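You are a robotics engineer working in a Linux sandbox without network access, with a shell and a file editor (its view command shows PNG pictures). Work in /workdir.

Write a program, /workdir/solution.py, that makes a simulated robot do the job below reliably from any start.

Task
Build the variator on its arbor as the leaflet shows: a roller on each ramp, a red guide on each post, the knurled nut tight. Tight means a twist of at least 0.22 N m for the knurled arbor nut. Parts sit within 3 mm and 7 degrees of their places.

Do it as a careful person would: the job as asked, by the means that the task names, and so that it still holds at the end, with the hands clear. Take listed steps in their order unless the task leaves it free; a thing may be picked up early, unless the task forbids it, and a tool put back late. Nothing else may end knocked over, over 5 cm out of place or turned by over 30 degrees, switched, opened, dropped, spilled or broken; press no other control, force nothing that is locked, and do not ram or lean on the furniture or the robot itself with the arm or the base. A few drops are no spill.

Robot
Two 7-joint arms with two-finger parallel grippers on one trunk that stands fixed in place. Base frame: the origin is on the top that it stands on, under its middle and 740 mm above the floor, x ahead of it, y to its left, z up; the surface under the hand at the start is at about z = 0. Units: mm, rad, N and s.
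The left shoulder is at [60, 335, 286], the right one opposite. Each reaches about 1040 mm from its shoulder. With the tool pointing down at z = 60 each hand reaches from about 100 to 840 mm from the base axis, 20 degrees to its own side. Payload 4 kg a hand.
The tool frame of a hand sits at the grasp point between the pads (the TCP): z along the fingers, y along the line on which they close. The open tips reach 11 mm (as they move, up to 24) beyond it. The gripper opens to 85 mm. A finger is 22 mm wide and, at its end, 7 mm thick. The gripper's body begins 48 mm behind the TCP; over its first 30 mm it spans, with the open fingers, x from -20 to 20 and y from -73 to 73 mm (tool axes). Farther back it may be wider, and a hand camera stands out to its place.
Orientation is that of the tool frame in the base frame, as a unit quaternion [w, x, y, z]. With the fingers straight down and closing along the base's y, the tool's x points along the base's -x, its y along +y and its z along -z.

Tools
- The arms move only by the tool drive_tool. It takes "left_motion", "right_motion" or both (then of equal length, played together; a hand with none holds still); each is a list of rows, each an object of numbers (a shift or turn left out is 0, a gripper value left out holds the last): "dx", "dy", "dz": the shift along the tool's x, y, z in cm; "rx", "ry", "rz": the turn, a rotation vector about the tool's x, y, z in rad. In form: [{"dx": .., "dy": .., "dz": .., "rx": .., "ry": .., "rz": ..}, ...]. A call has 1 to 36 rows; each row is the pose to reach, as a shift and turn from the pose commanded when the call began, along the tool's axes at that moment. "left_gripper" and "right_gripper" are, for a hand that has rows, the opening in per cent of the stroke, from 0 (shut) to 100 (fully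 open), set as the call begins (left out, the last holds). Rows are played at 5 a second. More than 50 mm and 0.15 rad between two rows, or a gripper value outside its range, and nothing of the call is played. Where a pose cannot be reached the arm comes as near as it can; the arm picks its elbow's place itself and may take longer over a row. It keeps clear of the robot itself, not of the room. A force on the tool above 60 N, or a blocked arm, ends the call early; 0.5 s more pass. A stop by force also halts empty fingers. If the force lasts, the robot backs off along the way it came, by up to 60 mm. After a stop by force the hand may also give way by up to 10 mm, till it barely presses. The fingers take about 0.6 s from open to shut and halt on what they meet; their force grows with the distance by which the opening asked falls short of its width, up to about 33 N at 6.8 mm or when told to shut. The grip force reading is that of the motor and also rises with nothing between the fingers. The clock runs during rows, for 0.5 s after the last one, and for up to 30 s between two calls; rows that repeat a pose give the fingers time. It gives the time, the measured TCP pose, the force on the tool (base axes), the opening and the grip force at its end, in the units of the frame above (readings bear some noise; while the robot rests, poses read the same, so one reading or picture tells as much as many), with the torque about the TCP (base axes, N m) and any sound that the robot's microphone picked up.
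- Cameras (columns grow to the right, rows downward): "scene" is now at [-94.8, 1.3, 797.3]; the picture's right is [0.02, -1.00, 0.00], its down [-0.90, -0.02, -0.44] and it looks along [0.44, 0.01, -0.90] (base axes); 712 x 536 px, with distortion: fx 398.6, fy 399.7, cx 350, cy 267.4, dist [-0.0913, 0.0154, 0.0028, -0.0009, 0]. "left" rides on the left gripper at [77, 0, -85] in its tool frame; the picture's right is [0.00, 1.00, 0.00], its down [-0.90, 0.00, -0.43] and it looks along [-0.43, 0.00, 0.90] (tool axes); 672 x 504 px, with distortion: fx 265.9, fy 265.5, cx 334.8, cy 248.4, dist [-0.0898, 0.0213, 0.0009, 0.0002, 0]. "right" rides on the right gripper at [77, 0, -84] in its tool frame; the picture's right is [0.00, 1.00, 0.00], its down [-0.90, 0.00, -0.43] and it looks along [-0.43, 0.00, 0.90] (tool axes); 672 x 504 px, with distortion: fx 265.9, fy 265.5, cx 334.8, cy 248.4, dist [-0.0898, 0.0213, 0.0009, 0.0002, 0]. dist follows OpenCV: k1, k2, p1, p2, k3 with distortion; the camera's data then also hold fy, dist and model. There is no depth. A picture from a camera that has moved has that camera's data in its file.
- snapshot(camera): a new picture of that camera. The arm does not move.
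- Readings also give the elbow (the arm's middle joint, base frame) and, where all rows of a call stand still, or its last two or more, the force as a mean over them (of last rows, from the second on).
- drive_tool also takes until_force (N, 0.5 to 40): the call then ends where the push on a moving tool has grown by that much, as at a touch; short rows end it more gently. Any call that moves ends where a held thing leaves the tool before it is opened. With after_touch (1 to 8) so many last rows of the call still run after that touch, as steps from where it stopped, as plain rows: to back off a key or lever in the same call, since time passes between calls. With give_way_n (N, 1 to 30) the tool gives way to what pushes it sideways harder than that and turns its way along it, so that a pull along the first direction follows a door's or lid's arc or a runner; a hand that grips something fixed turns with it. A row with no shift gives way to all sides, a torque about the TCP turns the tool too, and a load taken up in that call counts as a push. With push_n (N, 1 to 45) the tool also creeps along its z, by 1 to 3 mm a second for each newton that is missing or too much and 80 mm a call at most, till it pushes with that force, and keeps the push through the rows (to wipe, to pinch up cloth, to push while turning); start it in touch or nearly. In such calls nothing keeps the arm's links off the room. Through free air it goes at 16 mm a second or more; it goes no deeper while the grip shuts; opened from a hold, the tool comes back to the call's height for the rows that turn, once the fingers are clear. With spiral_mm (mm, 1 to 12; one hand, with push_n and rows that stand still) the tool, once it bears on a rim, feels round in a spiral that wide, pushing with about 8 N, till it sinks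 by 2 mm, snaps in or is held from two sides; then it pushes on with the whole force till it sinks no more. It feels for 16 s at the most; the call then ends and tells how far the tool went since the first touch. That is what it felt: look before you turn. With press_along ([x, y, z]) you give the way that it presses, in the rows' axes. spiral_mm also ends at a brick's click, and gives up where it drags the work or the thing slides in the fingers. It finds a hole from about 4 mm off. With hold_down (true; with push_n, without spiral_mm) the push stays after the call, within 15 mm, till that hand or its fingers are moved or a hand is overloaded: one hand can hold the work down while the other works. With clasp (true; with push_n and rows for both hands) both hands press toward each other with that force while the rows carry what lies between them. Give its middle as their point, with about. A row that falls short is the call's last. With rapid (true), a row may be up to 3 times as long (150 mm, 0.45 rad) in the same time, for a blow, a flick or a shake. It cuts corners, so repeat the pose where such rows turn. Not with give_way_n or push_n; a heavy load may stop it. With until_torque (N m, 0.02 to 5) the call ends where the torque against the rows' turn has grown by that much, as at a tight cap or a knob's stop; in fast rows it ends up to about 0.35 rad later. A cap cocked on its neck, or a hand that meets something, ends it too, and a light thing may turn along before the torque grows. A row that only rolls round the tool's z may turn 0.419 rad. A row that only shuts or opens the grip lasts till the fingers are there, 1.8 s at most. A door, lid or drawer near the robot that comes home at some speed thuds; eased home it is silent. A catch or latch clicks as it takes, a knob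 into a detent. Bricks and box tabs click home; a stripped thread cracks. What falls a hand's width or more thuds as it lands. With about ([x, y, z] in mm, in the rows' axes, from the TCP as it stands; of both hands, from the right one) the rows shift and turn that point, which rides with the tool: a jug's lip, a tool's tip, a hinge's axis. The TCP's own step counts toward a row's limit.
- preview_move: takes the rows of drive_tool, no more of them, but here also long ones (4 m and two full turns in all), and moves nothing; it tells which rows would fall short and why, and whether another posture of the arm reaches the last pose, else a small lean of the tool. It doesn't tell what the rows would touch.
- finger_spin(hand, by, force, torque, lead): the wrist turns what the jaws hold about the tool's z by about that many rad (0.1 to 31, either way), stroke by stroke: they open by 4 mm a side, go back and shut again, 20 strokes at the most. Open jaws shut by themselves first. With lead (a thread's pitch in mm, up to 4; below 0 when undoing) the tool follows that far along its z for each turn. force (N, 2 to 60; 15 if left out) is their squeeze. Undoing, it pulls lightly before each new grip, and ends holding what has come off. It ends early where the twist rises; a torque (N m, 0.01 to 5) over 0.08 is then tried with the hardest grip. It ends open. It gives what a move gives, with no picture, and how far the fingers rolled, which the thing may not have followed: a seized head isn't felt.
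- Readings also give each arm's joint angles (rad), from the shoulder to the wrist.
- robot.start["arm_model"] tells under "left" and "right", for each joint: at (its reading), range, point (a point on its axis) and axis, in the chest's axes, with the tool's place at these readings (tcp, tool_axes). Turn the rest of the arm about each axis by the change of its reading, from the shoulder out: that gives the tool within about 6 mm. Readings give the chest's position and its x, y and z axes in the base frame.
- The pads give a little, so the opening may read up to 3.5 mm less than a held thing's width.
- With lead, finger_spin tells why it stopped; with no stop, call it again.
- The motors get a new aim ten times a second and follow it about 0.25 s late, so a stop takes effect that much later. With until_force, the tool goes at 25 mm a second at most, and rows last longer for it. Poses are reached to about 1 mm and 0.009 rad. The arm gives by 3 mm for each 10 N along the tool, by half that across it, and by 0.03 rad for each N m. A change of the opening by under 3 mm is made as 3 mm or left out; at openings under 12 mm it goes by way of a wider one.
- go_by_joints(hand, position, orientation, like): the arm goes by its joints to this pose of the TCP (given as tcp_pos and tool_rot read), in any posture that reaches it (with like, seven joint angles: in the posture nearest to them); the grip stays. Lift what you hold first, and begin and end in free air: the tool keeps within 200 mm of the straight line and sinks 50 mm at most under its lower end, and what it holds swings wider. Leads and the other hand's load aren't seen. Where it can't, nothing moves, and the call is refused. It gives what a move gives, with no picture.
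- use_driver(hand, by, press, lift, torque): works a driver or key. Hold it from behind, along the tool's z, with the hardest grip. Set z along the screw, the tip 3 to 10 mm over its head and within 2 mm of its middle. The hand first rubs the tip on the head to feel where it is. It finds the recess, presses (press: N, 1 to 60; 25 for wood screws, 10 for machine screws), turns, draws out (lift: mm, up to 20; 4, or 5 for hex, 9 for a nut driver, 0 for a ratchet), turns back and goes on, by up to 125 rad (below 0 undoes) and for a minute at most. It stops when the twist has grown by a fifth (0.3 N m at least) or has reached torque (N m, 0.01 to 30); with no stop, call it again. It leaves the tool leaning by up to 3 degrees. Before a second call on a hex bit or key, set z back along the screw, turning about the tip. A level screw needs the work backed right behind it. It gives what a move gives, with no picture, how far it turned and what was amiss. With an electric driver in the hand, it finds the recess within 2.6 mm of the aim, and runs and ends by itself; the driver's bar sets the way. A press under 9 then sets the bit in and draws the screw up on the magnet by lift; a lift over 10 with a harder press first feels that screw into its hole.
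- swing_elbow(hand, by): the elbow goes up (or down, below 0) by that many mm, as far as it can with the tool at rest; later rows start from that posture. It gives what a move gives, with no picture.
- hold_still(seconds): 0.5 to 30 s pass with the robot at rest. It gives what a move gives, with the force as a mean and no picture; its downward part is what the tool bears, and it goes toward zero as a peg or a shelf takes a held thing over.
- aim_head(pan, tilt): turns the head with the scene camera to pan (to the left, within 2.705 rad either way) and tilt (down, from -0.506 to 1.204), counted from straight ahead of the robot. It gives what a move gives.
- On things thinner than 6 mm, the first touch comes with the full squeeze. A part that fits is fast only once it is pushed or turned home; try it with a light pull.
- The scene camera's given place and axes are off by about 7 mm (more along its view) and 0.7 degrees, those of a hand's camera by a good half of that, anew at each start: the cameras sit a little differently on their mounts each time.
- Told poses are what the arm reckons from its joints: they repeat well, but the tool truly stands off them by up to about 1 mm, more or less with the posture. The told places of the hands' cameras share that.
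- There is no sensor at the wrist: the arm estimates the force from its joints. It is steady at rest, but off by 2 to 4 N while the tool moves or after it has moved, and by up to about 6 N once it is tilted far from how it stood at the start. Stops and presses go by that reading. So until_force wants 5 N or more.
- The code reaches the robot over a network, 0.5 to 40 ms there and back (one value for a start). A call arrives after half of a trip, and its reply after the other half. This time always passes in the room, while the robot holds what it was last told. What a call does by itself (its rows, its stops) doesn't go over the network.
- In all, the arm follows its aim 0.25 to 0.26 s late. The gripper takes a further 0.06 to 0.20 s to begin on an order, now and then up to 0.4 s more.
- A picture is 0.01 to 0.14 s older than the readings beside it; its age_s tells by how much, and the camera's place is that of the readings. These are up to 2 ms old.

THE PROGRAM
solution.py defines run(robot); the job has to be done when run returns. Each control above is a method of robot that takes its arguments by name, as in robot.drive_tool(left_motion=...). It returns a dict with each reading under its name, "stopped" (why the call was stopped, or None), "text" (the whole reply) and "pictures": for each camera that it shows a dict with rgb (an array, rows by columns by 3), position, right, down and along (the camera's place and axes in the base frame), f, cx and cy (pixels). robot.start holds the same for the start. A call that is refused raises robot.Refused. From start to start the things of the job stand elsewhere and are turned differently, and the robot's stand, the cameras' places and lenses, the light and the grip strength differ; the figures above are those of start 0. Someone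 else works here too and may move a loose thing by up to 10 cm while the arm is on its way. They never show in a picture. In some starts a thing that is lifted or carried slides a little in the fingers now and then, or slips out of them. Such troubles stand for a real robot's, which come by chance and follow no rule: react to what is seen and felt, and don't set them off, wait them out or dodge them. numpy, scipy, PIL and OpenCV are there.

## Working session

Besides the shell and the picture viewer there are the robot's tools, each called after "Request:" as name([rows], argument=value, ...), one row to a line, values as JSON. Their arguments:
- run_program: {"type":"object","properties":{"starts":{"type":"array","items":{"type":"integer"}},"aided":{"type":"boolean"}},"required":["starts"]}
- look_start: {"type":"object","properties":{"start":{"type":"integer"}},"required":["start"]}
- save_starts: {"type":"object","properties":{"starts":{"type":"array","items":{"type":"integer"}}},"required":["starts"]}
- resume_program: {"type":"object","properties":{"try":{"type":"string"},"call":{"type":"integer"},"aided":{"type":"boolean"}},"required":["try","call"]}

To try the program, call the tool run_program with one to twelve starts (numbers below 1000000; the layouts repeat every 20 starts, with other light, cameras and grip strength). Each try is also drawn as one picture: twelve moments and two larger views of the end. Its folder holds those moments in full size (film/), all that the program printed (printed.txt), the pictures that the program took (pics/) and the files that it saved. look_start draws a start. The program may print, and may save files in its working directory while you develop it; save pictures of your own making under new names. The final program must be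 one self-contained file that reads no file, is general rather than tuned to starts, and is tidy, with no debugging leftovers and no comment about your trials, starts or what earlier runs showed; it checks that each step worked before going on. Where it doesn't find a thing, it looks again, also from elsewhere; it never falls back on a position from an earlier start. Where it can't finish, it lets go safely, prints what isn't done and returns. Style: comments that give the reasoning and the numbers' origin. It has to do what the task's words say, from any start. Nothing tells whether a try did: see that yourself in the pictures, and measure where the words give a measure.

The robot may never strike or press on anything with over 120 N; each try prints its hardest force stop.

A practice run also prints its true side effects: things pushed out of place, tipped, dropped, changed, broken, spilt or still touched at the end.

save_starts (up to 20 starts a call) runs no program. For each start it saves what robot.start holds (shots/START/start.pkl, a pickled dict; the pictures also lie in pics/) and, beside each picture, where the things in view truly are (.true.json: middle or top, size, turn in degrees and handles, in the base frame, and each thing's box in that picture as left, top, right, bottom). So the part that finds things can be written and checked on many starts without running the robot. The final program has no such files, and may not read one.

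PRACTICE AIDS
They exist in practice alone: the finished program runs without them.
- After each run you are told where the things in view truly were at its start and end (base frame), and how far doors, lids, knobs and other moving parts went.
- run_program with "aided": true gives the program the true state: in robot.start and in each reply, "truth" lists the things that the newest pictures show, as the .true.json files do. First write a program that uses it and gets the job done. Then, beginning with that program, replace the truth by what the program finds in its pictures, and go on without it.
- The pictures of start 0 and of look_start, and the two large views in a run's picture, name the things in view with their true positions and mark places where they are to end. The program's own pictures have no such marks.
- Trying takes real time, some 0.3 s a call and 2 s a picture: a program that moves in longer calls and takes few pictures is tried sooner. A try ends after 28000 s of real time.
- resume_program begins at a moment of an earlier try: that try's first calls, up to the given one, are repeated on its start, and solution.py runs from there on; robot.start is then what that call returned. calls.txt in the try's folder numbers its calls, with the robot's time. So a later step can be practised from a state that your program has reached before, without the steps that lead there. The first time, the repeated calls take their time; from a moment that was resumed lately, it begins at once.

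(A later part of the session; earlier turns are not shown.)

```bash
cd /workdir && ls && wc -l src/*.py dev/*.py && cat build.py && cat src/10_geometry.py src/20_shapes.py
```

```text
build.py
dev
pics
runs
shots
solution.py
src
start0
truths.txt
  185 src/10_geometry.py
  133 src/20_shapes.py
   93 src/25_kinds.py
  200 src/30_vision.py
  153 src/40_arm.py
  202 src/50_bench.py
  198 src/60_finding.py
   65 dev/ba.py
   27 dev/base.py
   51 dev/cam.py
   24 dev/col.py
   47 dev/dims.py
   67 dev/dims2.py
   19 dev/fing.py
    8 dev/fix.py
   20 dev/kin.py
   65 dev/lib.py
   28 dev/p_survey.py
   27 dev/rec.py
   10 dev/swiv.py
 1622 total
import sys,glob
s=''.join(open(f).read() for f in sorted(glob.glob('/workdir/src/*.py')))
for t in sys.argv[1:]: s+='\n\n'+open(f'/workdir/dev/{t}.py').read()
open('/workdir/solution.py','w').write(s)
compile(s,'solution.py','exec'); print(len(s.splitlines()),'lines')
from functools import cached_property, lru_cache
from itertools import product

import cv2
import numpy as np
from scipy.linalg import eigvalsh
from scipy.ndimage import maximum_filter
from scipy.optimize import least_squares
from scipy.spatial.transform import Rotation

PI = np.pi
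UP = np.array([0.0, 0.0, 1.0])


# ---------------------------------------------------------------- poses
# A pose is a 4 x 4 matrix; lengths are in mm and angles in rad.

def pose(position=(0, 0, 0), turn=(0, 0, 0)):
    """Pose from a position and a rotation vector or rotation matrix."""
    T = np.eye(4)
    turn = np.asarray(turn, float)
    T[:3, :3] = cv2.Rodrigues(turn)[0] if turn.ndim == 1 else turn
    T[:3, 3] = position
    return T


def shift(x=0.0, y=0.0, z=0.0):
    return pose((x, y, z))


def spin(x=0.0, y=0.0, z=0.0):
    return pose(turn=(x, y, z))


def apply(T, points):
    return np.asarray(points, float) @ T[:3, :3].T + T[:3, 3]


def inverse(T):
    return pose(-T[:3, :3].T @ T[:3, 3], T[:3, :3].T)


def rotvec(R):
    return Rotation.from_matrix(R[:3, :3]).as_rotvec()


def unit(v):
    v = np.asarray(v, float)
    return v / np.maximum(np.linalg.norm(v, axis=-1, keepdims=True), 1e-9)


def wrap(angle, period=2 * PI):
    return (angle + period / 2) % period - period / 2


def heading(v):
    return np.arctan2(v[1], v[0])


def slant(axis):
    """Angle between a unit vector and the vertical."""
    return np.arccos(np.clip(axis[..., 2], -1, 1))


def apart(A, B):
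    """Level distance between two poses."""
    return np.linalg.norm(A[:2, 3] - B[:2, 3])


def grid(*axes):
    return np.stack(np.meshgrid(*axes, indexing="ij"), -1).reshape(-1, len(axes))


def steps(reach, step):
    """Values from -reach to reach that include 0."""
    n = int(round(reach / step))
    return np.arange(-n, n + 1) * step


# ---------------------------------------------------------------- shapes

class Shape:
    """A thing's model: solids that hide what is behind them, and edges that show in pictures."""

    def __init__(self, spacing=1.5):
        self.spacing = spacing              # between the samples along an edge
        self.points = np.zeros((0, 3))      # samples of the sharp edges
        self.tangents = np.zeros((0, 3))
        self.walls = []                     # round walls: their outline depends on the view
        self.tubes = []
        self.boxes = []

    def _edge(self, points, tangents):
        self.points = np.vstack([self.points, points])
        self.tangents = np.vstack([self.tangents, np.broadcast_to(tangents, points.shape)])
        return self

    def line(self, a, b, frame=np.eye(4)):
        a, b = apply(frame, a), apply(frame, b)
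        n = max(1, int(np.linalg.norm(b - a) / self.spacing))
        return self._edge(a + np.outer((np.arange(n) + 1) / (n + 1), b - a), unit(b - a))

    def outline(self, corners, frame=np.eye(4), closed=True):
        for a, b in zip(corners, corners[1:] + corners[:1] * closed):
            self.line(a, b, frame)
        return self

    def circle(self, radius, z, start=0.0, end=2 * PI, frame=np.eye(4)):
        n = max(8, int((end - start) * radius / self.spacing))
        a = start + (end - start) * (np.arange(n) + 0.5) / n
        points = np.c_[radius * np.cos(a), radius * np.sin(a), np.full(n, z)]
        tangents = np.c_[-np.sin(a), np.cos(a), np.zeros(n)]
        return self._edge(apply(frame, points), tangents @ frame[:3, :3].T)

    def wall(self, radius, low, high):
        self.walls.append((radius, np.arange(low + self.spacing / 2, high, self.spacing)))
        return self

    def tube(self, inner, outer, low, high):
        self.tubes.append((inner, outer, low, high))
        return self

    def box(self, low, high, frame=np.eye(4)):
        self.boxes.append((np.array(low, float), np.array(high, float), inverse(frame)))
        return self

    def edges(self, eye):
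        """Edge samples and their directions for a camera at eye (own axes)."""
        points, tangents = [self.points], [self.tangents]
        for radius, z in self.walls:
            out = np.hypot(eye[0], eye[1])
            if out > 1.5 * radius:
                for a in heading(eye) + np.array([-1, 1]) * np.arccos(radius / out):
                    points.append(grid([radius * np.cos(a)], [radius * np.sin(a)], z))
                    tangents.append(np.tile(UP, (len(z), 1)))
        return np.vstack(points), np.vstack(tangents)

    def hides(self, points, eye, grow):
        """Which points lie behind the solids, grown by grow, for a camera at eye (own axes)."""
        def behind(low, high, into=np.eye(4)):
            p = apply(into, points)
            ray = apply(into, eye) - p + 1e-9
            a, b = (low - grow - p) / ray, (high + grow - p) / ray
            return np.maximum(np.minimum(a, b).max(1), 0) < np.minimum(np.maximum(a, b).min(1), 1)

        hidden = np.zeros(len(points), bool)
        if not behind(*self.bounds).any():
            return hidden
        for box in self.boxes:
            hidden |= behind(*box)
        ray = eye - points + 1e-9
        nearest = -(points[:, :2] * ray[:, :2]).sum(1) / (ray[:, :2] ** 2).sum(1)
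        for inner, outer, low, high in self.tubes:
            a, b = (low - grow - points[:, 2]) / ray[:, 2], (high + grow - points[:, 2]) / ray[:, 2]
            a, b = np.clip(np.minimum(a, b), 0, 1), np.clip(np.maximum(a, b), 0, 1)
            at_a, at_b, least = (np.hypot(*(points[:, :2] + t[:, None] * ray[:, :2]).T)
                                 for t in (a, b, np.clip(nearest, a, b)))
            hidden |= (b > a) & (least < outer + grow) & (np.maximum(at_a, at_b) > inner - grow)
        return hidden

    def gap(self, points):
        """Distance of each point (own axes) from the solids; below 0 inside them."""
        beyond = [np.maximum(low - p, p - high)
                  for low, high, into in self.boxes for p in [apply(into, points)]]
        r, z = np.hypot(points[:, 0], points[:, 1]), points[:, 2]
        beyond += [np.c_[np.maximum((inner or -outer) - r, r - outer), np.maximum(low - z, z - high)]
                   for inner, outer, low, high in self.tubes]
        return np.min([np.linalg.norm(np.maximum(b, 0), axis=1) + np.minimum(b.max(1), 0)
                       for b in beyond], axis=0)

    def bulk(self, step):
        """Points all through the solids, for tests of clearance."""
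        def span(a, b):
            return np.linspace(a, b, max(2, int(np.ceil((b - a) / step)) + 1))
        cloud = [apply(inverse(into), grid(*map(span, low, high))) for low, high, into in self.boxes]
        for inner, outer, low, high in self.tubes:
            r, a, z = grid(span(inner, outer), span(0, 2 * PI * outer) / outer, span(low, high)).T
            cloud.append(np.c_[r * np.cos(a), r * np.sin(a), z])
        return np.vstack(cloud)

    @cached_property
    def bounds(self):
        corners = [apply(inverse(into), grid(*zip(low, high))) for low, high, into in self.boxes]
        corners += [[(-outer, -outer, low), (outer, outer, high)] for _, outer, low, high in self.tubes]
        return np.vstack(corners).min(0), np.vstack(corners).max(0)


# ---------------------------------------------------------------- the kit
# Sizes were measured on the parts. They are the kit's own; where things stand is always looked up.

THIRDS = [spin(z=PI + k * 2 * PI / 3) for k in range(3)]    # posts and notches, x pointing outward
SIXTHS = [spin(z=PI / 6 + k * PI / 3) for k in range(6)]    # roller pockets, likewise
BOARD_TOP = 12.0


def ring(inner, outer, height):
    """A plain ring about z with its middle at the origin."""
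    shape = Shape(1.0).tube(inner, outer, -height / 2, height / 2).wall(outer, -height / 2, height / 2)
    for z in (-height / 2, height / 2):
        shape.circle(inner, z).circle(outer, z)
    return shape


def nut_shape():
    shape = Shape(1.0).tube(6.8, 15.3, -7.5, 7.5).tube(6.8, 17, -5.8, 5.8).wall(17, -5.8, 5.8)
    for side in (-1, 1):
        shape.circle(6.8, side * 7.5).circle(15.3, side * 7.5).circle(17, side * 5.8)
    return shape


def pulley_shape():
    """Origin at its foot: hub, rim, flange, three posts and the walls of six roller pockets."""
    shape = Shape().tube(12.5, 15.5, 0, 28).tube(46.8, 49.5, 12, 28).tube(12.5, 53.6, 9.7, 11.7)
    shape.tube(15.5, 46.8, 11, 12).circle(12.5, 28).circle(46.8, 28).circle(49.5, 28).circle(53.6, 11.7)
    for pocket in SIXTHS:
        for y in (-7.6, 7.6):
            shape.line((17, y, 19.1), (40, y, 19.1), pocket)
        shape.box((21, 7.6, 12), (44, 12.1, 19.1), pocket).box((21, -12.1, 12), (44, -7.6, 19.1), pocket)
    for post in THIRDS:
        shape.box((37, -2.5, 19), (47.1, 2.5, 40), post)
        shape.outline([(37.5, -1.6, 41), (46.6, -1.6, 41), (46.6, 1.6, 41), (37.5, 1.6, 41)], post)
        for y in (-2.5, 2.5):
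            shape.line((37, y, 39.6), (37, y, 20), post).line((47.1, y, 39.6), (47.1, y, 28), post)
    return shape


def plate_shape():
    """Origin at its foot: a hub on a disc with three notches."""
    shape = Shape().tube(7.9, 13, 0, 11.75).tube(7.9, 22, 0, 4.9).tube(7.9, 31.85, 0, 3.8)
    shape.circle(7.9, 11.75).circle(13, 11.75)
    edge = np.arcsin(6.3 / 45.7)
    for notch in THIRDS:
        shape.circle(45.7, 3.45, edge, 2 * PI / 3 - edge, notch)
        shape.outline([(45.2, -6.3, 3.45), (31.85, -6.3, 3.8), (31.85, 6.3, 3.8), (45.2, 6.3, 3.45)],
                      notch, closed=False)
        for a in (0.36, 0.82, 1.28, 1.74):
            shape.box((25, -9.5, 0), (44.6, 9.5, 3.4), notch @ spin(z=a))
    return shape


def guide_shape():
    """Origin at its middle: a wide head above a narrow foot, with a slot that opens toward x."""
    shape = Shape(1.0).box((-6, -9, 0), (-2, 9, 8.5)).box((-6, -6, -8.5), (-2, 6, 8.5))
    shape.outline([(-6, -9, 8.5), (6, -9, 8.5), (6, -2.9, 8.5), (-2, -2.9, 8.5),
                   (-2, 2.9, 8.5), (6, 2.9, 8.5), (6, 9, 8.5), (-6, 9, 8.5)])
    shape.line((-6, -4, -8.5), (-6, 4, -8.5))
    for side in (-1, 1):
        slot, foot, head = side * 2.9, side * 6, side * 9
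        shape.box((-6, min(slot, head), 0), (6, max(slot, head), 8.5))
        shape.box((-6, min(slot, foot), -8.5), (6, max(slot, foot), 8.5))
        shape.outline([(-6, head, 8.5), (-6, head, 0), (6, head, 0), (6, head, 8.5)], closed=False)
        shape.line((-6, side * 4.5, -8.5), (6, side * 4.5, -8.5))
        for x in (-6, 6):
            shape.outline([(x, head, 0), (x, foot, 0), (x, foot, -7)], closed=False)
        for x in (-2, 6):
            shape.line((x, slot, 8.5), (x, slot, -7.5))
    return shape


def arbor_shape():
    """Origin on the table under its axis: base with four screws, collar, shaft and thread."""
    shape = Shape(2.0).box((-60, -65, BOARD_TOP), (60, 65, 28))
    shape.outline([(-60, -65, 28), (60, -65, 28), (60, 65, 28), (-60, 65, 28)])
    for x, y in grid([-50, 50], [-55, 55]):
        shape.circle(4.3, 28.3, frame=shift(x, y))
    shape.tube(0, 22, 28, 52).circle(22, 52).wall(22, 28, 52)
    shape.tube(0, 7.5, 52, 98.5).wall(7.5, 52, 98.5).tube(0, 6, 98.5, 113).wall(6, 100, 112)
    return shape


def board_shape():
    """The board that the arbor is cleated to, in the arbor's axes."""
    shape = Shape(6.0).box((-147, -350, 0), (129, 350, BOARD_TOP))
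    return shape.outline([(x, y, BOARD_TOP) for x, y in ((-147, -350), (129, -350), (129, 350), (-147, 350))])


def leaflet_shape():
    """Origin on the table under the middle of its lower edge; it leans back by 30 degrees."""
    face = shift(z=0.5) @ spin(y=PI / 6)
    shape = Shape(6.0).box((0, -210, 0), (60, 210, 305), face)
    return shape.outline([(0, -210, 0), (0, 210, 0), (0, 210, 305), (0, -210, 305)], face)


ARBOR, BOARD, LEAFLET = arbor_shape(), board_shape(), leaflet_shape()
CLEATS = Shape().box((-69, -31, 0), (69, 31, 21)).box((-31, -74, 0), (31, 74, 21))
TABLE = Shape().box((-2000, -2000, -100), (2000, 2000, 0))


# ---------------------------------------------------------------- the hand (tool axes)

CAMERA = np.array([77.0, 0.0, -85.0])


def fingertip(width):
    """How far the tips stand beyond the TCP: they swing on 57.5 mm links, 11 mm when open."""
    return np.sqrt(57.5 ** 2 - (width / 2 - 5.5) ** 2) - 33


@lru_cache(maxsize=None)
def fingers(width):
    """Pads, their backs, the links and the palm at a width in whole mm."""
    tip, y = fingertip(width), width / 2
    shape = Shape().box((-20, -40, -100), (20, 40, -48))
    for side in (np.eye(4), spin(z=PI)):
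        shape.box((-11, y, tip - 37.5), (11, y + 7, tip), side)
        shape.box((-7.5, y + 7, tip - 37.5), (7.5, y + 12, tip - 6), side)
        shape.box((-20, y, -100), (20, min(73, y + 45), tip - 36), side)
    return shape


@lru_cache(maxsize=None)
def hand_points(width):
    """Points through the fingers (close together), the camera and the wrist."""
    pads, rest = Shape(), Shape()
    for box in fingers(width).boxes:
        (pads if box[1][0] < 12 else rest).boxes.append(box)
    rest.box((38, -45, -118), (101, 45, -82)).box((38, -45, -190), (80, 45, -165)).tube(38, 42, -350, -100)
    return np.vstack([pads.bulk(4.0), rest.bulk(18.0)])
```

```bash
cd /workdir && cat src/25_kinds.py src/30_vision.py
```

```text
# ---------------------------------------------------------------- kinds of parts

OUTWARD = spin(x=PI)        # a tool with its fingers down and its camera toward x
UPRIGHT, ON_EDGE = np.eye(4), spin(y=PI / 2)


def yaws(count, period=2 * PI):
    return [spin(z=period * k / count) for k in range(count)]


def tilts(*rings):
    """Turns that tip z by each (angle, number of directions)."""
    return [T @ spin(y=angle) for angle, count in rings for T in yaws(count)]


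def grips(width, height, frames, lean, depths, offsets=(0,)):
    """Ways to hold a part: (tool pose in its axes, width, cost).

    The pads close along a frame's y on a point of the part's axis at this height. The tool leans
    about y by up to lean, the tips pass the point by a depth, and the pads may sit to one side."""
    return [(shift(z=height) @ frame @ spin(y=tip) @ OUTWARD @ shift(offset, 0, depth - fingertip(width)),
             width, 0.5 * depths.index(depth) + 0.08 * abs(offset) + 0.2 * abs(wrap(tip, PI / 2)))
            for frame, tip, depth, offset in product(frames, steps(lean, PI / 12), depths, offsets)]


class Kind:
    """What is common to all parts of one sort."""

    def __init__(self, name, shape, holds, rests=(UPRIGHT,), askew=(), twins=(), colour=None, count=1, drop=0.0):
        self.name, self.shape, self.colour, self.count = name, shape, colour, count
        self.holds = holds
        self.drop = drop        # how far above its seat it may be let go, where the fingers reach no lower
        self.rests = rests      # the ways it lies on a level top; the first is the way it is fitted
        self.round = not shape.boxes
        # Turns of a part that leans on something, and turns that leave it looking the same.
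        self.askew = askew or tilts((0.35, 6), (0.7, 12), (1.1, 16), (PI / 2, 24))
        self.twins = np.array(twins or [flip @ T for flip in (UPRIGHT, spin(y=PI)) for T in yaws(24)])
        self.cloud = shape.bulk(4.0)
        self.radius = np.hypot(*self.cloud[:, :2].T).max()
        self.middle = np.mean(shape.bounds, axis=0) * UP

    def lying(self, turn, point):
        """Its pose when it is turned so and rests on a level top at point."""
        return pose(point) @ shift(z=-apply(turn, self.cloud)[:, 2].min()) @ turn

    def turns(self, thorough):
        """Turns to try on pictures; they lie 15 degrees apart about the vertical."""
        if self.round:
            return [UPRIGHT] + self.askew if thorough else [UPRIGHT] + tilts((PI / 2, 24))[:12] * (len(self.rests) > 1)
        about = yaws(24 // len(self.twins), 2 * PI / len(self.twins))
        return [T @ rest for rest in self.rests for T in about] + self.askew * thorough

    def tidy(self, T):
        """The same pose of a round part, written with its z upward and its y level."""
        if not self.round:
            return T
        axis = T[:3, 2] * (1 if T[2, 2] >= 0 else -1)
        return pose(T[:3, 3]) @ spin(z=heading(axis)) @ spin(y=slant(axis))


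ACROSS, BY_ENDS, BY_HUB = [UPRIGHT], [spin(x=PI / 2)], yaws(8, 2 * PI / 3)
SIDES = (0, -4, 4)
LEANING_DISC = [lean @ T for lean in tilts((0.2, 6), (0.45, 10)) for T in yaws(10, 2 * PI / 3)]

SPACER = Kind("spacer", ring(7.8, 18, 5), grips(36, 0, ACROSS, 0.8, (3.5, 1.7, 0), SIDES + (-8, 8)),
              colour="yellow", drop=6)
BOSS = Kind("drive boss", ring(8, 12, 33),
            grips(24, 3, ACROSS, PI / 2, (5, 2, -1), SIDES) + grips(33, 0, BY_ENDS, 0, (6, 3), SIDES),
            rests=(UPRIGHT, ON_EDGE))
PULLEY = Kind("pulley", pulley_shape(), grips(31, 24, BY_HUB, 0.5, (3.6, 1.0, -1.2)),
              askew=LEANING_DISC, twins=yaws(3))
# In the pulley the fingers have to stay above the hub, so a roller is taken by the top of its ends.
ROLLER = Kind("roller", ring(3, 9, 14),
              grips(14, 0, BY_ENDS, 0, (-2.5, -4, 2), SIDES) + grips(18, 0, ACROSS, PI / 2, (4, 1, -1), SIDES),
              rests=(ON_EDGE, UPRIGHT), colour="yellow", count=6, drop=7.5)
PLATE = Kind("ramp plate", plate_shape(), grips(26, 9, BY_HUB, 0.3, (3.2, 0.4)),
             askew=LEANING_DISC, twins=yaws(3))
# A guide may lie on any of its six faces; on its side it may also tip onto its foot by 24 degrees.
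GUIDE = Kind("guide", guide_shape(),
             grips(18, 4.25, yaws(2), PI, (3.2, 0.5), SIDES)
             + grips(12, 0, [spin(z=PI / 2), spin(z=-PI / 2)], PI, (4, 1.5, -1), SIDES)
             + grips(17, 0, [spin(x=PI / 2), spin(x=-PI / 2)], PI, (4, 1.5, -1), SIDES),
             rests=(UPRIGHT, spin(y=PI / 2), spin(y=-PI / 2), spin(x=PI / 2), spin(x=-PI / 2),
                    spin(x=1.15), spin(x=-1.15), spin(x=PI)),
             askew=[lean @ T for T in yaws(15)
                    for lean in tilts((0.4, 7), (0.8, 12), (1.2, 15), (1.6, 16), (2.0, 15), (2.4, 11), (2.8, 6))],
             twins=yaws(1), colour="red", count=3, drop=1.5)
WASHER = Kind("washer", ring(6.6, 15, 3), grips(30, 0, ACROSS, 0.8, (3, 0.8, -0.5), SIDES + (-8, 8)), drop=4)
NUT = Kind("nut", nut_shape(), grips(34, 0, ACROSS, PI / 2, (5.5, 2.5, 0), SIDES + (-8, 8)),
           rests=(UPRIGHT, ON_EDGE))
ORDER = [SPACER, BOSS, PULLEY, ROLLER, PLATE, GUIDE, WASHER, NUT]       # as the leaflet lists them


# ---------------------------------------------------------------- pictures

class View:
    """One picture, with the camera's pose and what of the hand stands in its way."""

    def __init__(self, picture, fix=np.eye(4), hand=()):
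        u, _, v = np.linalg.svd(np.array([picture[k] for k in ("right", "down", "along")], float).T)
        self.told = pose(picture["position"], u @ v)
        self.pose = self.told @ fix
        self.focal = np.array([picture["f"], picture.get("fy", picture["f"])])
        self.middle = np.array([picture["cx"], picture["cy"]])
        self.lens = picture.get("dist", np.zeros(5))
        self.rgb = np.asarray(picture["rgb"], np.uint8)
        self.hand = list(hand)
        # The grain: what is left of the brightness after taking off its local mean.
        grey = self.rgb.mean(2, dtype=np.float32)
        self.grain = 1.5 * float(np.median(np.abs(grey - cv2.blur(grey, (3, 3))))) + 0.3
        self._cache = {}

    @property
    def eye(self):
        return self.pose[:3, 3]

    def project(self, points):
        """Pixels of points; those that are far out of view go to (-99, -99)."""
        c = (points - self.eye) @ self.pose[:3, :3]
        depth = np.maximum(c[..., 2], 1e-3)
        x, y = c[..., 0] / depth, c[..., 1] / depth
        k1, k2, p1, p2, k3 = self.lens
        r2 = np.minimum(x * x + y * y, 4.0)
        scale = 1 + r2 * (k1 + r2 * (k2 + r2 * k3))
        flat = np.stack([x * scale + 2 * p1 * x * y + p2 * (r2 + 2 * x * x),
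                         y * scale + 2 * p2 * x * y + p1 * (r2 + 2 * y * y)], -1)
        return np.where((r2 < 4.0)[..., None], flat * self.focal + self.middle, -99.0)

    def ray(self, pixel):
        flat = (np.reshape(pixel, (1, 1, 2)) - self.middle) / self.focal
        return unit(self.pose[:3, :3] @ [*cv2.undistortPoints(flat, np.eye(3), np.array(self.lens, float))[0, 0], 1])

    def onto(self, pixel, height):
        """Where a pixel's ray meets a level plane."""
        ray = self.ray(pixel)
        return self.eye + ray * (height - self.eye[2]) / ray[2]

    def within(self, pixels, border=4):
        return ((pixels > border) & (pixels < np.array(self.rgb.shape[1::-1]) - 1 - border)).all(-1)

    def sees(self, points, others=()):
        """Which points are in the picture and behind neither the hand nor the (shape, pose) others."""
        seen = self.within(self.project(points))
        for things, grow in ((self.hand, 0.6), (others, -0.3)):
            for shape, T in things:
                back = inverse(T)
                seen &= ~shape.hides(apply(back, points), apply(back, self.eye), grow)
        return seen

    def layer(self, name, *args):
        """A derived picture, made once."""
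        if (name, args) not in self._cache:
            self._cache[name, args] = getattr(self, "_" + name)(*args)
        return self._cache[name, args]

    def _smooth(self):
        return cv2.GaussianBlur(self.rgb.astype(np.float32), (0, 0), 0.6)

    def _colour(self, name):
        """How surely each pixel has this colour, 0 to 1. Ratios of channels hold in light and shade.

        The limits for red and yellow lie halfway between those parts and the wood. The blue is
        so dull that a colour cast can mimic it, so it counts from the picture's usual colour."""
        red, green, blue = np.log(self.layer("smooth") + 8).transpose(2, 0, 1)
        excess = {"red": red - green - 0.43, "yellow": green - blue - 0.52,
                  "blue": blue - green - np.median(blue - green) - 0.22}[name]
        return np.clip(0.5 + excess / 0.2, 0, 1)

    def _field(self, blur):
        """Each pixel's edge direction as a vector of twice its angle, of length up to 1.

        Metal shows brighter or darker than its ground from view to view, so only an edge's
        direction is used, not its sign; changes as weak as the grain fade out."""
        smooth = self.layer("smooth")
        gx, gy = cv2.Scharr(smooth, -1, 1, 0) / 32, cv2.Scharr(smooth, -1, 0, 1) / 32
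        field = np.dstack([(gx * gx - gy * gy).sum(2), (2 * gx * gy).sum(2)])
        field /= ((gx * gx + gy * gy).sum(2) + (3 + 1.5 * self.grain) ** 2)[..., None]
        return cv2.GaussianBlur(field, (0, 0), blur) if blur else field

    def _clutter(self):
        """High where edges run in many directions, as on any part; straight edges and wood grain cancel."""
        field = self.layer("field", 0)
        return (cv2.GaussianBlur(np.linalg.norm(field, axis=2), (0, 0), 6)
                - np.linalg.norm(cv2.GaussianBlur(field, (0, 0), 6), axis=2))


def sample(image, pixels, how=cv2.INTER_LINEAR):
    """Values of a picture at an (n, m, 2) array of pixels."""
    return cv2.remap(image, np.asarray(pixels, np.float32), None, how)


def visible_edges(shape, T, view, others=()):
    """The shape's edge samples that the view shows: points, their pixels, and the normals there."""
    eye = apply(inverse(T), view.eye)
    own, tangents = shape.edges(eye)
    free = ~shape.hides(own, eye, -0.25)
    points, tangents = apply(T, own[free]), tangents[free] @ T[:3, :3].T
    # An edge that points nearly at the camera has no usable direction in the picture.
    keep = view.sees(points, others) & (np.abs((unit(points - view.eye) * tangents).sum(1)) < 0.94)
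    points, tangents = points[keep], tangents[keep]
    pixels = view.project(points)
    return points, pixels, unit(view.project(points + 0.1 * tangents) - pixels)[:, ::-1] * [1, -1]


def agreement(view, pixels, normals, blur):
    """How well the picture's edges at (n, m, 2) pixels run across the m normals: -1 to 1."""
    x, y = normals.astype(np.float32).T
    field = sample(view.layer("field", blur), pixels)
    return field[..., 0] * (x * x - y * y) + field[..., 1] * (2 * x * y)


def match(shape, T, views, others=()):
    """Share of the shape's edges that the views show in their places: about 0 to 1.

    The worse direction in each picture counts, so that one long edge of the board, say, makes no match."""
    total, count = 0.0, 20
    for view in views:
        _, pixels, normals = visible_edges(shape, T, view, others)
        found = agreement(view, pixels[None], normals, 0)[0] if len(pixels) else np.zeros(0)
        shown, due = normals.T * found @ normals, normals.T @ normals + 2 * np.eye(2)
        total += len(pixels) * (0.7 * eigvalsh(shown, due)[0] + 0.3 * np.trace(shown) / np.trace(due))
        count += len(pixels)
    return total / count


def search(shape, poses, offsets, views, blur, others=()):
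    """For each pose its best shift among the offsets: a list of (score, pose), best first."""
    middle = np.mean([T[:3, 3] for T in poses], axis=0)
    moves = [(view.project(middle + offsets) - view.project(middle))[:, None].astype(np.float32) for view in views]
    results = []
    for T in poses:
        total, count = np.zeros(len(offsets)), 10
        for view, move in zip(views, moves):
            _, pixels, normals = visible_edges(shape, T, view, others)
            if len(pixels):
                every = 1 + len(pixels) // 70
                total += every * agreement(view, pixels[::every].astype(np.float32) + move,
                                           normals[::every], blur).sum(1)
                count += len(pixels)
        best = total.argmax()
        results.append((total[best] / count, shift(*offsets[best]) @ T))
    return sorted(results, key=lambda r: -r[0])


def edge_offsets(view, pixels, normals, reach):
    """From each pixel along its normal: the way to the likeliest edge, and its weight (0 to 1)."""
    along = steps(reach + 1.5, 0.5)
    line = sample(view.layer("smooth"), pixels[:, None] + along[:, None] * normals[:, None],
                  cv2.INTER_CUBIC)
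    slope = np.linalg.norm(line[:, 2:] - line[:, :-2], axis=2)
    before, at, after = slope[:, :-2], slope[:, 1:-1], slope[:, 2:]
    along = along[2:-2]
    merit = np.sqrt(at) * np.exp(-(along / reach) ** 2) * ((at >= before) & (at > after))
    pick = np.arange(len(pixels)), merit.argmax(1)
    before, at, after = before[pick], at[pick], after[pick]
    fine = 0.25 * (after - before) / np.maximum(2 * at - before - after, 1e-6)
    weight = (merit[pick] > 0) * at ** 2 / (at ** 2 + (8 + 3 * view.grain) ** 2)
    return along[pick[1]] + np.clip(fine, -0.25, 0.25), weight


def edge_equations(shape, T, view, reach, others=()):
    """Linear equations for a small motion of the shape (shift, turn about its origin; base axes).

    Gives rows, the offsets in pixels that they should make, and weights in which stray edges
    count little."""
    points, pixels, normals = visible_edges(shape, T, view, others)
    if not len(points):
        return np.zeros((0, 6)), np.zeros(0), np.zeros(0)
    offsets, weights = edge_offsets(view, pixels, normals, reach)
    pull = np.stack([((view.project(points + 0.1 * e) - pixels) * normals).sum(1) * 10
                     for e in np.eye(3)], 1)
    rows = np.hstack([pull, np.cross(points - T[:3, 3], pull)])
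    return rows, offsets, weights / (1 + (offsets / (0.45 * reach)) ** 2)


def fit(shape, T, views, slack, reach=3.0, others=(), axes=np.eye(3)):
    """Draw the shape onto the pictures' edges, starting up to reach pixels off.

    slack: how far it is expected to be off, as three shifts and three turns along axes."""
    basis = np.kron(np.eye(2), axes) * np.asarray(slack, float)
    moved = np.zeros(6)
    for now in np.r_[np.geomspace(reach, 1.5, 4), 1.5, 1.5]:
        rows, offsets, weights = map(np.concatenate, zip(
            *(edge_equations(shape, T, view, now, others) for view in views)))
        rows = rows @ basis
        # Neighbouring samples err together, so each counts as a measure good to one pixel.
        step = np.linalg.solve(rows.T * weights @ rows + np.eye(6), rows.T @ (weights * offsets) - moved)
        moved += step
        step = basis @ step
        T = pose(T[:3, 3] + step[:3], pose(turn=step[3:])[:3, :3] @ T[:3, :3])
    return T
```

```bash
cd /workdir && cat src/40_arm.py src/50_bench.py
```

```text
# ---------------------------------------------------------------- the arms

class Miss(Exception):
    """A step did not work; the work is looked at anew and the step is tried again."""


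UPPER_ARM, FOREARM, WRIST = 420.8, 314.4, 309.5     # link lengths, from the arm model's joints
ROW_MM, ROW_RAD = 40.0, 0.125                       # a little under the limits of a row


def blend(A, B, share):
    """The pose that lies this share of the way from A to B."""
    return pose(A[:3, 3] + share * (B[:3, 3] - A[:3, 3]),
                pose(turn=share * rotvec(B @ inverse(A)))[:3, :3] @ A[:3, :3])


def differ(A, B):
    """Distance and angle between two poses."""
    return np.linalg.norm(A[:3, 3] - B[:3, 3]), np.linalg.norm(rotvec(B @ inverse(A)))


class Arm:
    """One arm with its gripper and camera."""

    def __init__(self, robot, name):
        self.robot, self.name = robot, name
        foot, shoulder = robot.start["arm_model"][name]["point"][:2]
        self.shoulder = np.array([foot[0], foot[1], shoulder[2]]) + robot.start["chest position"]
        self.side = np.sign(self.shoulder[1])
        self.fix = np.eye(4)        # from the camera's told pose to its true one
        self.load = None            # the part in the fingers
        self.grip = None            # the tool's pose in that part's axes
        self.read(robot.start)

    def read(self, reply):
        w, *xyz = reply[self.name + "_tool_rot"]
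        self.tcp = pose(reply[self.name + "_tcp_pos"], Rotation.from_quat([*xyz, w]).as_matrix())
        self.aim = self.tcp         # the commanded pose, which rows count from
        self.width = reply[self.name + "_width"]
        self.force = np.array(reply[self.name + "_force"])
        return reply

    def look(self):
        hand = [(fingers(int(round(self.width))), self.tcp)]
        return View(self.robot.snapshot(camera=self.name)["pictures"][self.name], self.fix, hand)

    # -- reach

    def strain(self, T):
        """How awkward each of an array of tool poses is; infinite where it is out of reach.

        The joints are worked out for an elbow that stays up. Where they near their ends the arm
        swings its elbow low instead, and nothing keeps that off the table."""
        z, y = T[:, :3, 2], T[:, :3, 1]
        wrist = T[:, :3, 3] - WRIST * z - self.shoulder
        span, along = np.linalg.norm(wrist, axis=1), unit(wrist)
        level = unit(np.cross(UP, along))
        dip = np.arccos(np.clip((FOREARM ** 2 + span ** 2 - UPPER_ARM ** 2) / (2 * FOREARM * span), -1, 1))
        fore = along * np.cos(dip)[:, None] - np.cross(along, level) * np.sin(dip)[:, None]
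        hinge = unit(np.cross(fore, z))
        bend = np.arccos(np.clip((fore * z).sum(1), -1, 1))
        twist = np.arccos(np.clip((level * hinge).sum(1), -1, 1))
        roll = np.arccos(np.clip(-(hinge * y).sum(1), -1, 1))
        inward = -self.side * np.arctan2(wrist[:, 1], wrist[:, 0])
        # Each is a share of its range: 0 in the middle, 1 at either end.
        shares = np.abs([(span - 490) / 230, (bend - 1.07) / 0.88, twist / 1.9, roll / 2.45,
                         (inward - 0.1) / 1.5, np.minimum(np.hypot(*wrist[:, :2].T) - 400, 0) / 190])
        return np.where(shares.max(0) < 1, (shares ** 6).sum(0) + 0.1 * shares[3] ** 2, np.inf)

    def facing(self, point, roll=0.0, lean=(0.0, 0.0)):
        """Tool pose at a point. Roll and lean count from the arm's own direction to that point."""
        return (pose(point) @ spin(z=heading(point - self.shoulder)) @ spin(*lean)
                @ OUTWARD @ spin(z=roll))

    def polar(self, T):
        """A pose as the wrist's bearing and distance, the TCP's height, the lean and the roll.

        Paths that are even in these go round the arm's foot and never wind up the last joint."""
        wrist = T[:3, 3] - WRIST * T[:3, 2] - self.shoulder
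        R = spin(z=-heading(wrist)) @ T
        lean = unit(np.cross(-UP, R[:3, 2])) * slant(-R[:3, 2])
        roll = heading((OUTWARD @ spin(*-lean) @ R)[:3, 0])
        return np.array([heading(wrist), np.hypot(*wrist[:2]), T[2, 3], *lean[:2], roll])

    def unpolar(self, values):
        bearing, distance, height, lean_x, lean_y, roll = values
        T = spin(z=bearing) @ shift(distance) @ spin(lean_x, lean_y) @ OUTWARD @ spin(z=roll) @ shift(z=WRIST)
        return shift(*self.shoulder[:2], height - T[2, 3]) @ T

    # -- motion

    def rows(self, poses):
        rows, turn = [], np.zeros(3)
        for S in inverse(self.aim) @ np.array(poses):
            # Past half a turn the rotation vector has to go on growing instead of flipping.
            short = rotvec(S)
            turn = min(short, short - 2 * PI * unit(short), key=lambda r: np.linalg.norm(r - turn))
            rows.append(dict(zip(("dx", "dy", "dz", "rx", "ry", "rz"), np.r_[S[:3, 3] / 10, turn].tolist())))
            if np.linalg.norm(turn) > 5.4:
                break
        return {self.name + "_motion": rows}

    def drive(self, poses, width=None, free=True, **how):
        """Play poses as rows, and tell why the call was stopped, if it was."""
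        order = self.rows(poses)
        if width is not None:
            order[self.name + "_gripper"] = float(np.clip(width / 0.85, 0, 100))
        way = differ(self.aim, poses[-1])[0]
        stopped = self.read(self.robot.drive_tool(**order, **how))["stopped"]
        if not stopped:
            # The commanded pose is not told. It is reckoned along, and in free air drawn toward the
            # reading: only a little after short moves, since the joints stick by up to a millimetre.
            self.aim = blend(poses[-1], self.tcp, free * min(0.8, 0.15 + way / 300))
        return stopped

    def follow(self, path, width=None, pace=1.0):
        """Go along path(0..1) in free air, starting and stopping gently."""
        shares = np.linspace(0, 1, 41)
        poses = [path(s) for s in shares]
        effort = np.cumsum([0] + [np.max(np.divide(differ(a, b), (ROW_MM, ROW_RAD))) / pace + 1e-6
                                  for a, b in zip(poses, poses[1:])])
        calls = int(np.ceil(effort[-1] / 20))
        count = int(effort[-1] / calls) + 3
        speed = np.minimum(np.minimum(np.arange(1, count + 1), np.arange(count, 0, -1)), 2.0)
        for call in range(calls):
            marks = (call + np.cumsum(speed) / speed.sum()) * effort[-1] / calls
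            poses = [path(s) for s in np.interp(marks, effort, shares)]
            stopped = self.drive(poses, width)
            if stopped or differ(self.tcp, poses[-1])[0] > 8:
                raise Miss(f"the {self.name} arm was held up: {stopped or 'out of reach'}")

    def move(self, goal, width=None, pace=1.0):
        start = self.aim
        self.follow(lambda s: blend(start, goal, s), width, pace)

    def allowed(self, poses):
        """Whether the robot itself finds all these poses in reach and clear of its own body."""
        return not any("fall short" in key for key in self.robot.preview_move(**self.rows(poses)))

    def feel(self, goal, force, step):
        """Go straight to goal in rows of this step; tell whether a touch ended it before."""
        while True:
            start = self.aim
            count = max(1, int(np.ceil(differ(start, goal)[0] / step)))
            poses = [blend(start, goal, (k + 1) / count) for k in range(min(count, 36))]
            stopped = self.drive(poses, free=False, until_force=force)
            if stopped or count <= 36:
                return bool(stopped)

    def jaws(self, width):
        self.drive([self.aim], width, free=False)


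# ---------------------------------------------------------------- the bench

class Part:
    def __init__(self, kind):
        self.kind = kind
        self.pose = None        # where it was last seen or put
        self.fitted = False     # seen in its seat
        self.staged = 0         # times that it was set down to be gripped anew


class Bench:
    """What is known of the work place, and the ways of the arms through it."""

    def __init__(self, robot):
        self.arms = [Arm(robot, name) for name in ("left", "right")]
        self.active = None      # the arm that is not parked
        self.parts = [Part(kind) for kind in ORDER for _ in range(kind.count)]
        # The robot's trunk and the arms' feet.
        self.body = [(Shape().tube(0, 55, 0, 800), np.eye(4))]
        self.body += [(Shape().tube(0, 48, 0, 340), pose([*arm.shoulder[:2], 0])) for arm in self.arms]
        self.arbor = self.board = self.leaflet = None
        self.stands = []        # pegs and chocks, which stay when their parts are taken

    def of(self, kind):
        return [part for part in self.parts if part.kind is kind]

    @property
    def floors(self):
        return [(TABLE, np.eye(4))] + [(BOARD, self.board)] * (self.board is not None)

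    @property
    def screens(self):
        """The tall things that no part can lie on."""
        return self.body + [(LEAFLET, self.leaflet)] * (self.leaflet is not None)

    def solids(self, but=None):
        """(shape, pose) of all that stands on the table or the board, but for one part."""
        things = [(ARBOR, self.arbor), (CLEATS, self.arbor)]
        things += [(part.kind.shape, part.pose) for part in self.parts if part is not but]
        return self.screens + [thing for thing in things if thing[1] is not None]

    def floor(self, points):
        """Height of what a part would lie on there: table, board, arbor base, pulley or plate."""
        heights = np.full(points.shape[:-1], self.board[2, 3])
        for (low, high, _), T in ((BOARD.boxes[0], self.board), (ARBOR.boxes[0], self.arbor)):
            p = apply(inverse(T), points)[..., :2]
            heights[((p > low[:2]) & (p < high[:2])).all(-1)] = T[2, 3] + high[2]
        for part, top in zip(self.of(PULLEY) + self.of(PLATE), (12.0, 3.5)):
            if part.fitted:
                heights[np.linalg.norm(points[..., :2] - part.pose[:2, 3], axis=-1) < 48] = part.pose[2, 3] + top
        return heights

    def room(self, points, solids):
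        """Least distance of the points from these solids; 30 mm stands for any more."""
        least = 30.0
        for shape, T in solids:
            own = apply(inverse(T), points)
            low, high = shape.bounds
            near = own[((own > low - least) & (own < high + least)).all(1)]
            if len(near):
                least = min(least, shape.gap(near).min())
        return least

    def freedom(self, arm, T, width):
        """Room round the hand at a pose, and round what it holds."""
        points = hand_points(int(round(width)))
        if arm.load:
            points = np.vstack([points, apply(inverse(arm.grip), arm.load.kind.cloud)])
        return self.room(apply(T, points), self.floors + self.solids(arm.load))

    def route(self, arm, goal, width):
        """The lowest arch from the arm's pose to goal that is in reach and clear, or None."""
        a, b = arm.polar(arm.aim), arm.polar(goal)
        ends = np.array([self.freedom(arm, T, width) for T in (arm.aim, goal)])
        shares = np.linspace(0, 1, int(np.clip(np.abs((b - a) / (0.05, 20, 20, 0.1, 0.1, 0.2)).max(), 5, 35)) + 1)
        for rise, ease in grid([0, 25, 60, 110, 170], [0, 1]):
            def path(s):
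                values = a + (b - a) * s * s * (3 - 2 * s)
                arch = np.sin(PI * s)
                values[2] += rise * arch
                values[1] += ease * arch * (np.clip(values[1], 380, 600) - values[1])
                return arm.unpolar(values)
            poses = np.array([path(s) for s in shares[1:]])
            # The arm lags and cuts corners, so it keeps 18 mm off things, except near the ends.
            ways = np.linalg.norm(poses[:, None, :3, 3] - [arm.aim[:3, 3], goal[:3, 3]], axis=2)
            needs = np.minimum((ends + 0.15 * ways).min(1), 19) - 1
            if (np.isfinite(arm.strain(poses[len(poses) // 4:])).all()
                    and all(self.freedom(arm, T, width) > need for T, need in zip(poses, needs))
                    and arm.allowed(poses)):
                return path
        return None

    def travel(self, arm, goal, width=None):
        """Take an arm to goal; one arm works at a time, so the other is parked first."""
        if self.active not in (None, arm):
            self.park(self.active)
        self.active = arm
        path = self.route(arm, goal, max(arm.width, width or 0))
        if path is None:
            raise Miss(f"no clear way for the {arm.name} arm")
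        arm.follow(path, width)

    def park(self, arm):
        """Out to its own side, where it is clear of the work and out of the pictures."""
        self.travel(arm, arm.facing(arm.shoulder + (250, arm.side * 250, 0)))
        self.active = None


# ---------------------------------------------------------------- the arbor and the cameras

def blobs(mask, least=4):
    """Middles of a mask's patches in pixels, the largest first."""
    _, _, stats, middles = cv2.connectedComponentsWithStats(mask.astype(np.uint8))
    return [middles[k] for k in np.argsort(-stats[:, 4]) if k and stats[k, 4] >= least]


def find_arbor(view):
    """The arbor's pose in a picture from the head, or None. Its base is the one large blue thing."""
    best, found = 0.4, None
    for pixel in blobs(view.layer("colour", "blue") > 0.5, 300)[:8]:
        x, y, _ = view.onto(pixel, 28)
        poses = [pose((x, y, 0), (0, 0, yaw)) for yaw in steps(0.7, 0.05)]
        T = search(ARBOR, poses, grid(steps(24, 2), steps(24, 2), [0]), [view], 1.0)[0][1]
        T = fit(ARBOR, T, [view], (5, 5, 0, 0, 0, 0.05))
        score = match(ARBOR, T, [view])
        if score > best:
            best, found = score, T
    return found


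def find_leaflet(view, arbor):
    """The leaflet's pose in the arbor's axes, from a picture from the head.

    That camera's told pose is rough, so the board's outline serves as the ruler."""
    board = fit(BOARD, arbor, [view], (3, 3, 15, 0.01, 0.01, 0.02), 6)
    poses = [board @ pose((x, y, 0), (0, 0, yaw))
             for x, y, yaw in grid(np.arange(120, 260, 20), steps(200, 40), steps(0.2, 0.04))]
    found = search(LEAFLET, poses, grid(steps(10, 3.3), steps(20, 4), [0]), [view], 1.5)[:8]
    found = [fit(LEAFLET, T, [view], (10, 10, 1, 0.005, 0.01, 0.03), 4) for _, T in found]
    return inverse(board) @ max(found, key=lambda T: match(LEAFLET, T, [view]))


# Roll, lean and the arbor's place in tool axes for the views that measure a hand camera's mount.
# Rolls show its place across the tool, leans its place along it, and offsets how it is turned.
MOUNT_VIEWS = [(0.0, (0, 0), (45, 0, 150)), (0.0, (0, 0), (40, 95, 125)), (0.0, (0, 0), (40, -95, 125)),
               (0.9, (0.3, 0), (55, 0, 125)), (1.9, (0, 0), (25, 30, 135)), (0.4, (0, 0.35), (60, -30, 125)),
               (-0.9, (-0.3, 0), (55, 0, 125)), (-1.9, (0, 0), (25, -30, 135))]


def adjust(views, guesses, fix, arbor):
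    """The camera's mount and the arbor's pose that agree best with all views. Corrects the views."""
    sights = []
    for view, seen in zip(views, guesses):
        for pixels in (6, 2):
            seen = fit(ARBOR, seen, [view], (10, 10, 10, 0.03, 0.03, 0.03), pixels)
        rows, _, weights = edge_equations(ARBOR, seen, view, 1.5)
        # A view errs by its edges (a pixel each) and by the arm's own pose (0.3 mm, 2 mrad).
        doubt = np.linalg.inv(rows.T * weights @ rows + 1e-3 * np.eye(6))
        doubt += np.diag(np.repeat([0.3, 0.002], 3) ** 2)
        sights.append((view, seen, np.linalg.cholesky(np.linalg.inv(doubt)).T))

    def poses(p):
        return pose(p[:3], p[3:6]), pose(p[6:9], (0, 0, p[9]))

    def misfit(p):
        fix, arbor = poses(p)
        errors = [p[:6] / (4, 4, 6, 0.01, 0.01, 0.01), p[8:9] / 0.7]
        for view, seen, weight in sights:
            due = view.pose @ inverse(view.told @ fix) @ arbor
            errors.append(weight @ np.r_[due[:3, 3] - seen[:3, 3], rotvec(due @ inverse(seen))])
        return np.concatenate(errors)

    start = np.r_[fix[:3, 3], rotvec(fix), arbor[:3, 3], heading(arbor[:3, 0])]
    fix, arbor = poses(least_squares(misfit, start, x_scale="jac", loss="huber", f_scale=2.0).x)
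    for view in views:
        view.pose = view.told @ fix
    return fix, arbor


def calibrate(bench, arm):
    """Measure a hand camera's mount and the arbor's pose together.

    The told mount is off by about 5 mm, and the guides have half a millimetre of play."""
    views, arbor = [], bench.arbor
    for roll, lean, place in MOUNT_VIEWS:
        try:
            bench.travel(arm, arm.facing(apply(arbor, (0, 0, 28)), roll, lean) @ shift(*np.negative(place)), 85)
        except Miss:
            continue
        view = arm.look()
        near = steps(15 if views else 39, 1.5)
        score, seen = search(ARBOR, [arbor @ spin(z=yaw) for yaw in steps(0.04, 0.02)],
                             grid(near, near, [0]), [view], 1.5)[0]
        if score > 0.12:
            arm.fix, arbor = adjust(views + [view], [arbor] * len(views) + [seen], arm.fix, arbor)
            views.append(view)
    views = [view for view in views if match(ARBOR, arbor, [view]) > 0.35]
    if len(views) < 4:
        raise Miss(f"the {arm.name} camera did not see the arbor well enough")
    arm.fix, bench.arbor = adjust(views, [arbor] * len(views), arm.fix, arbor)
```

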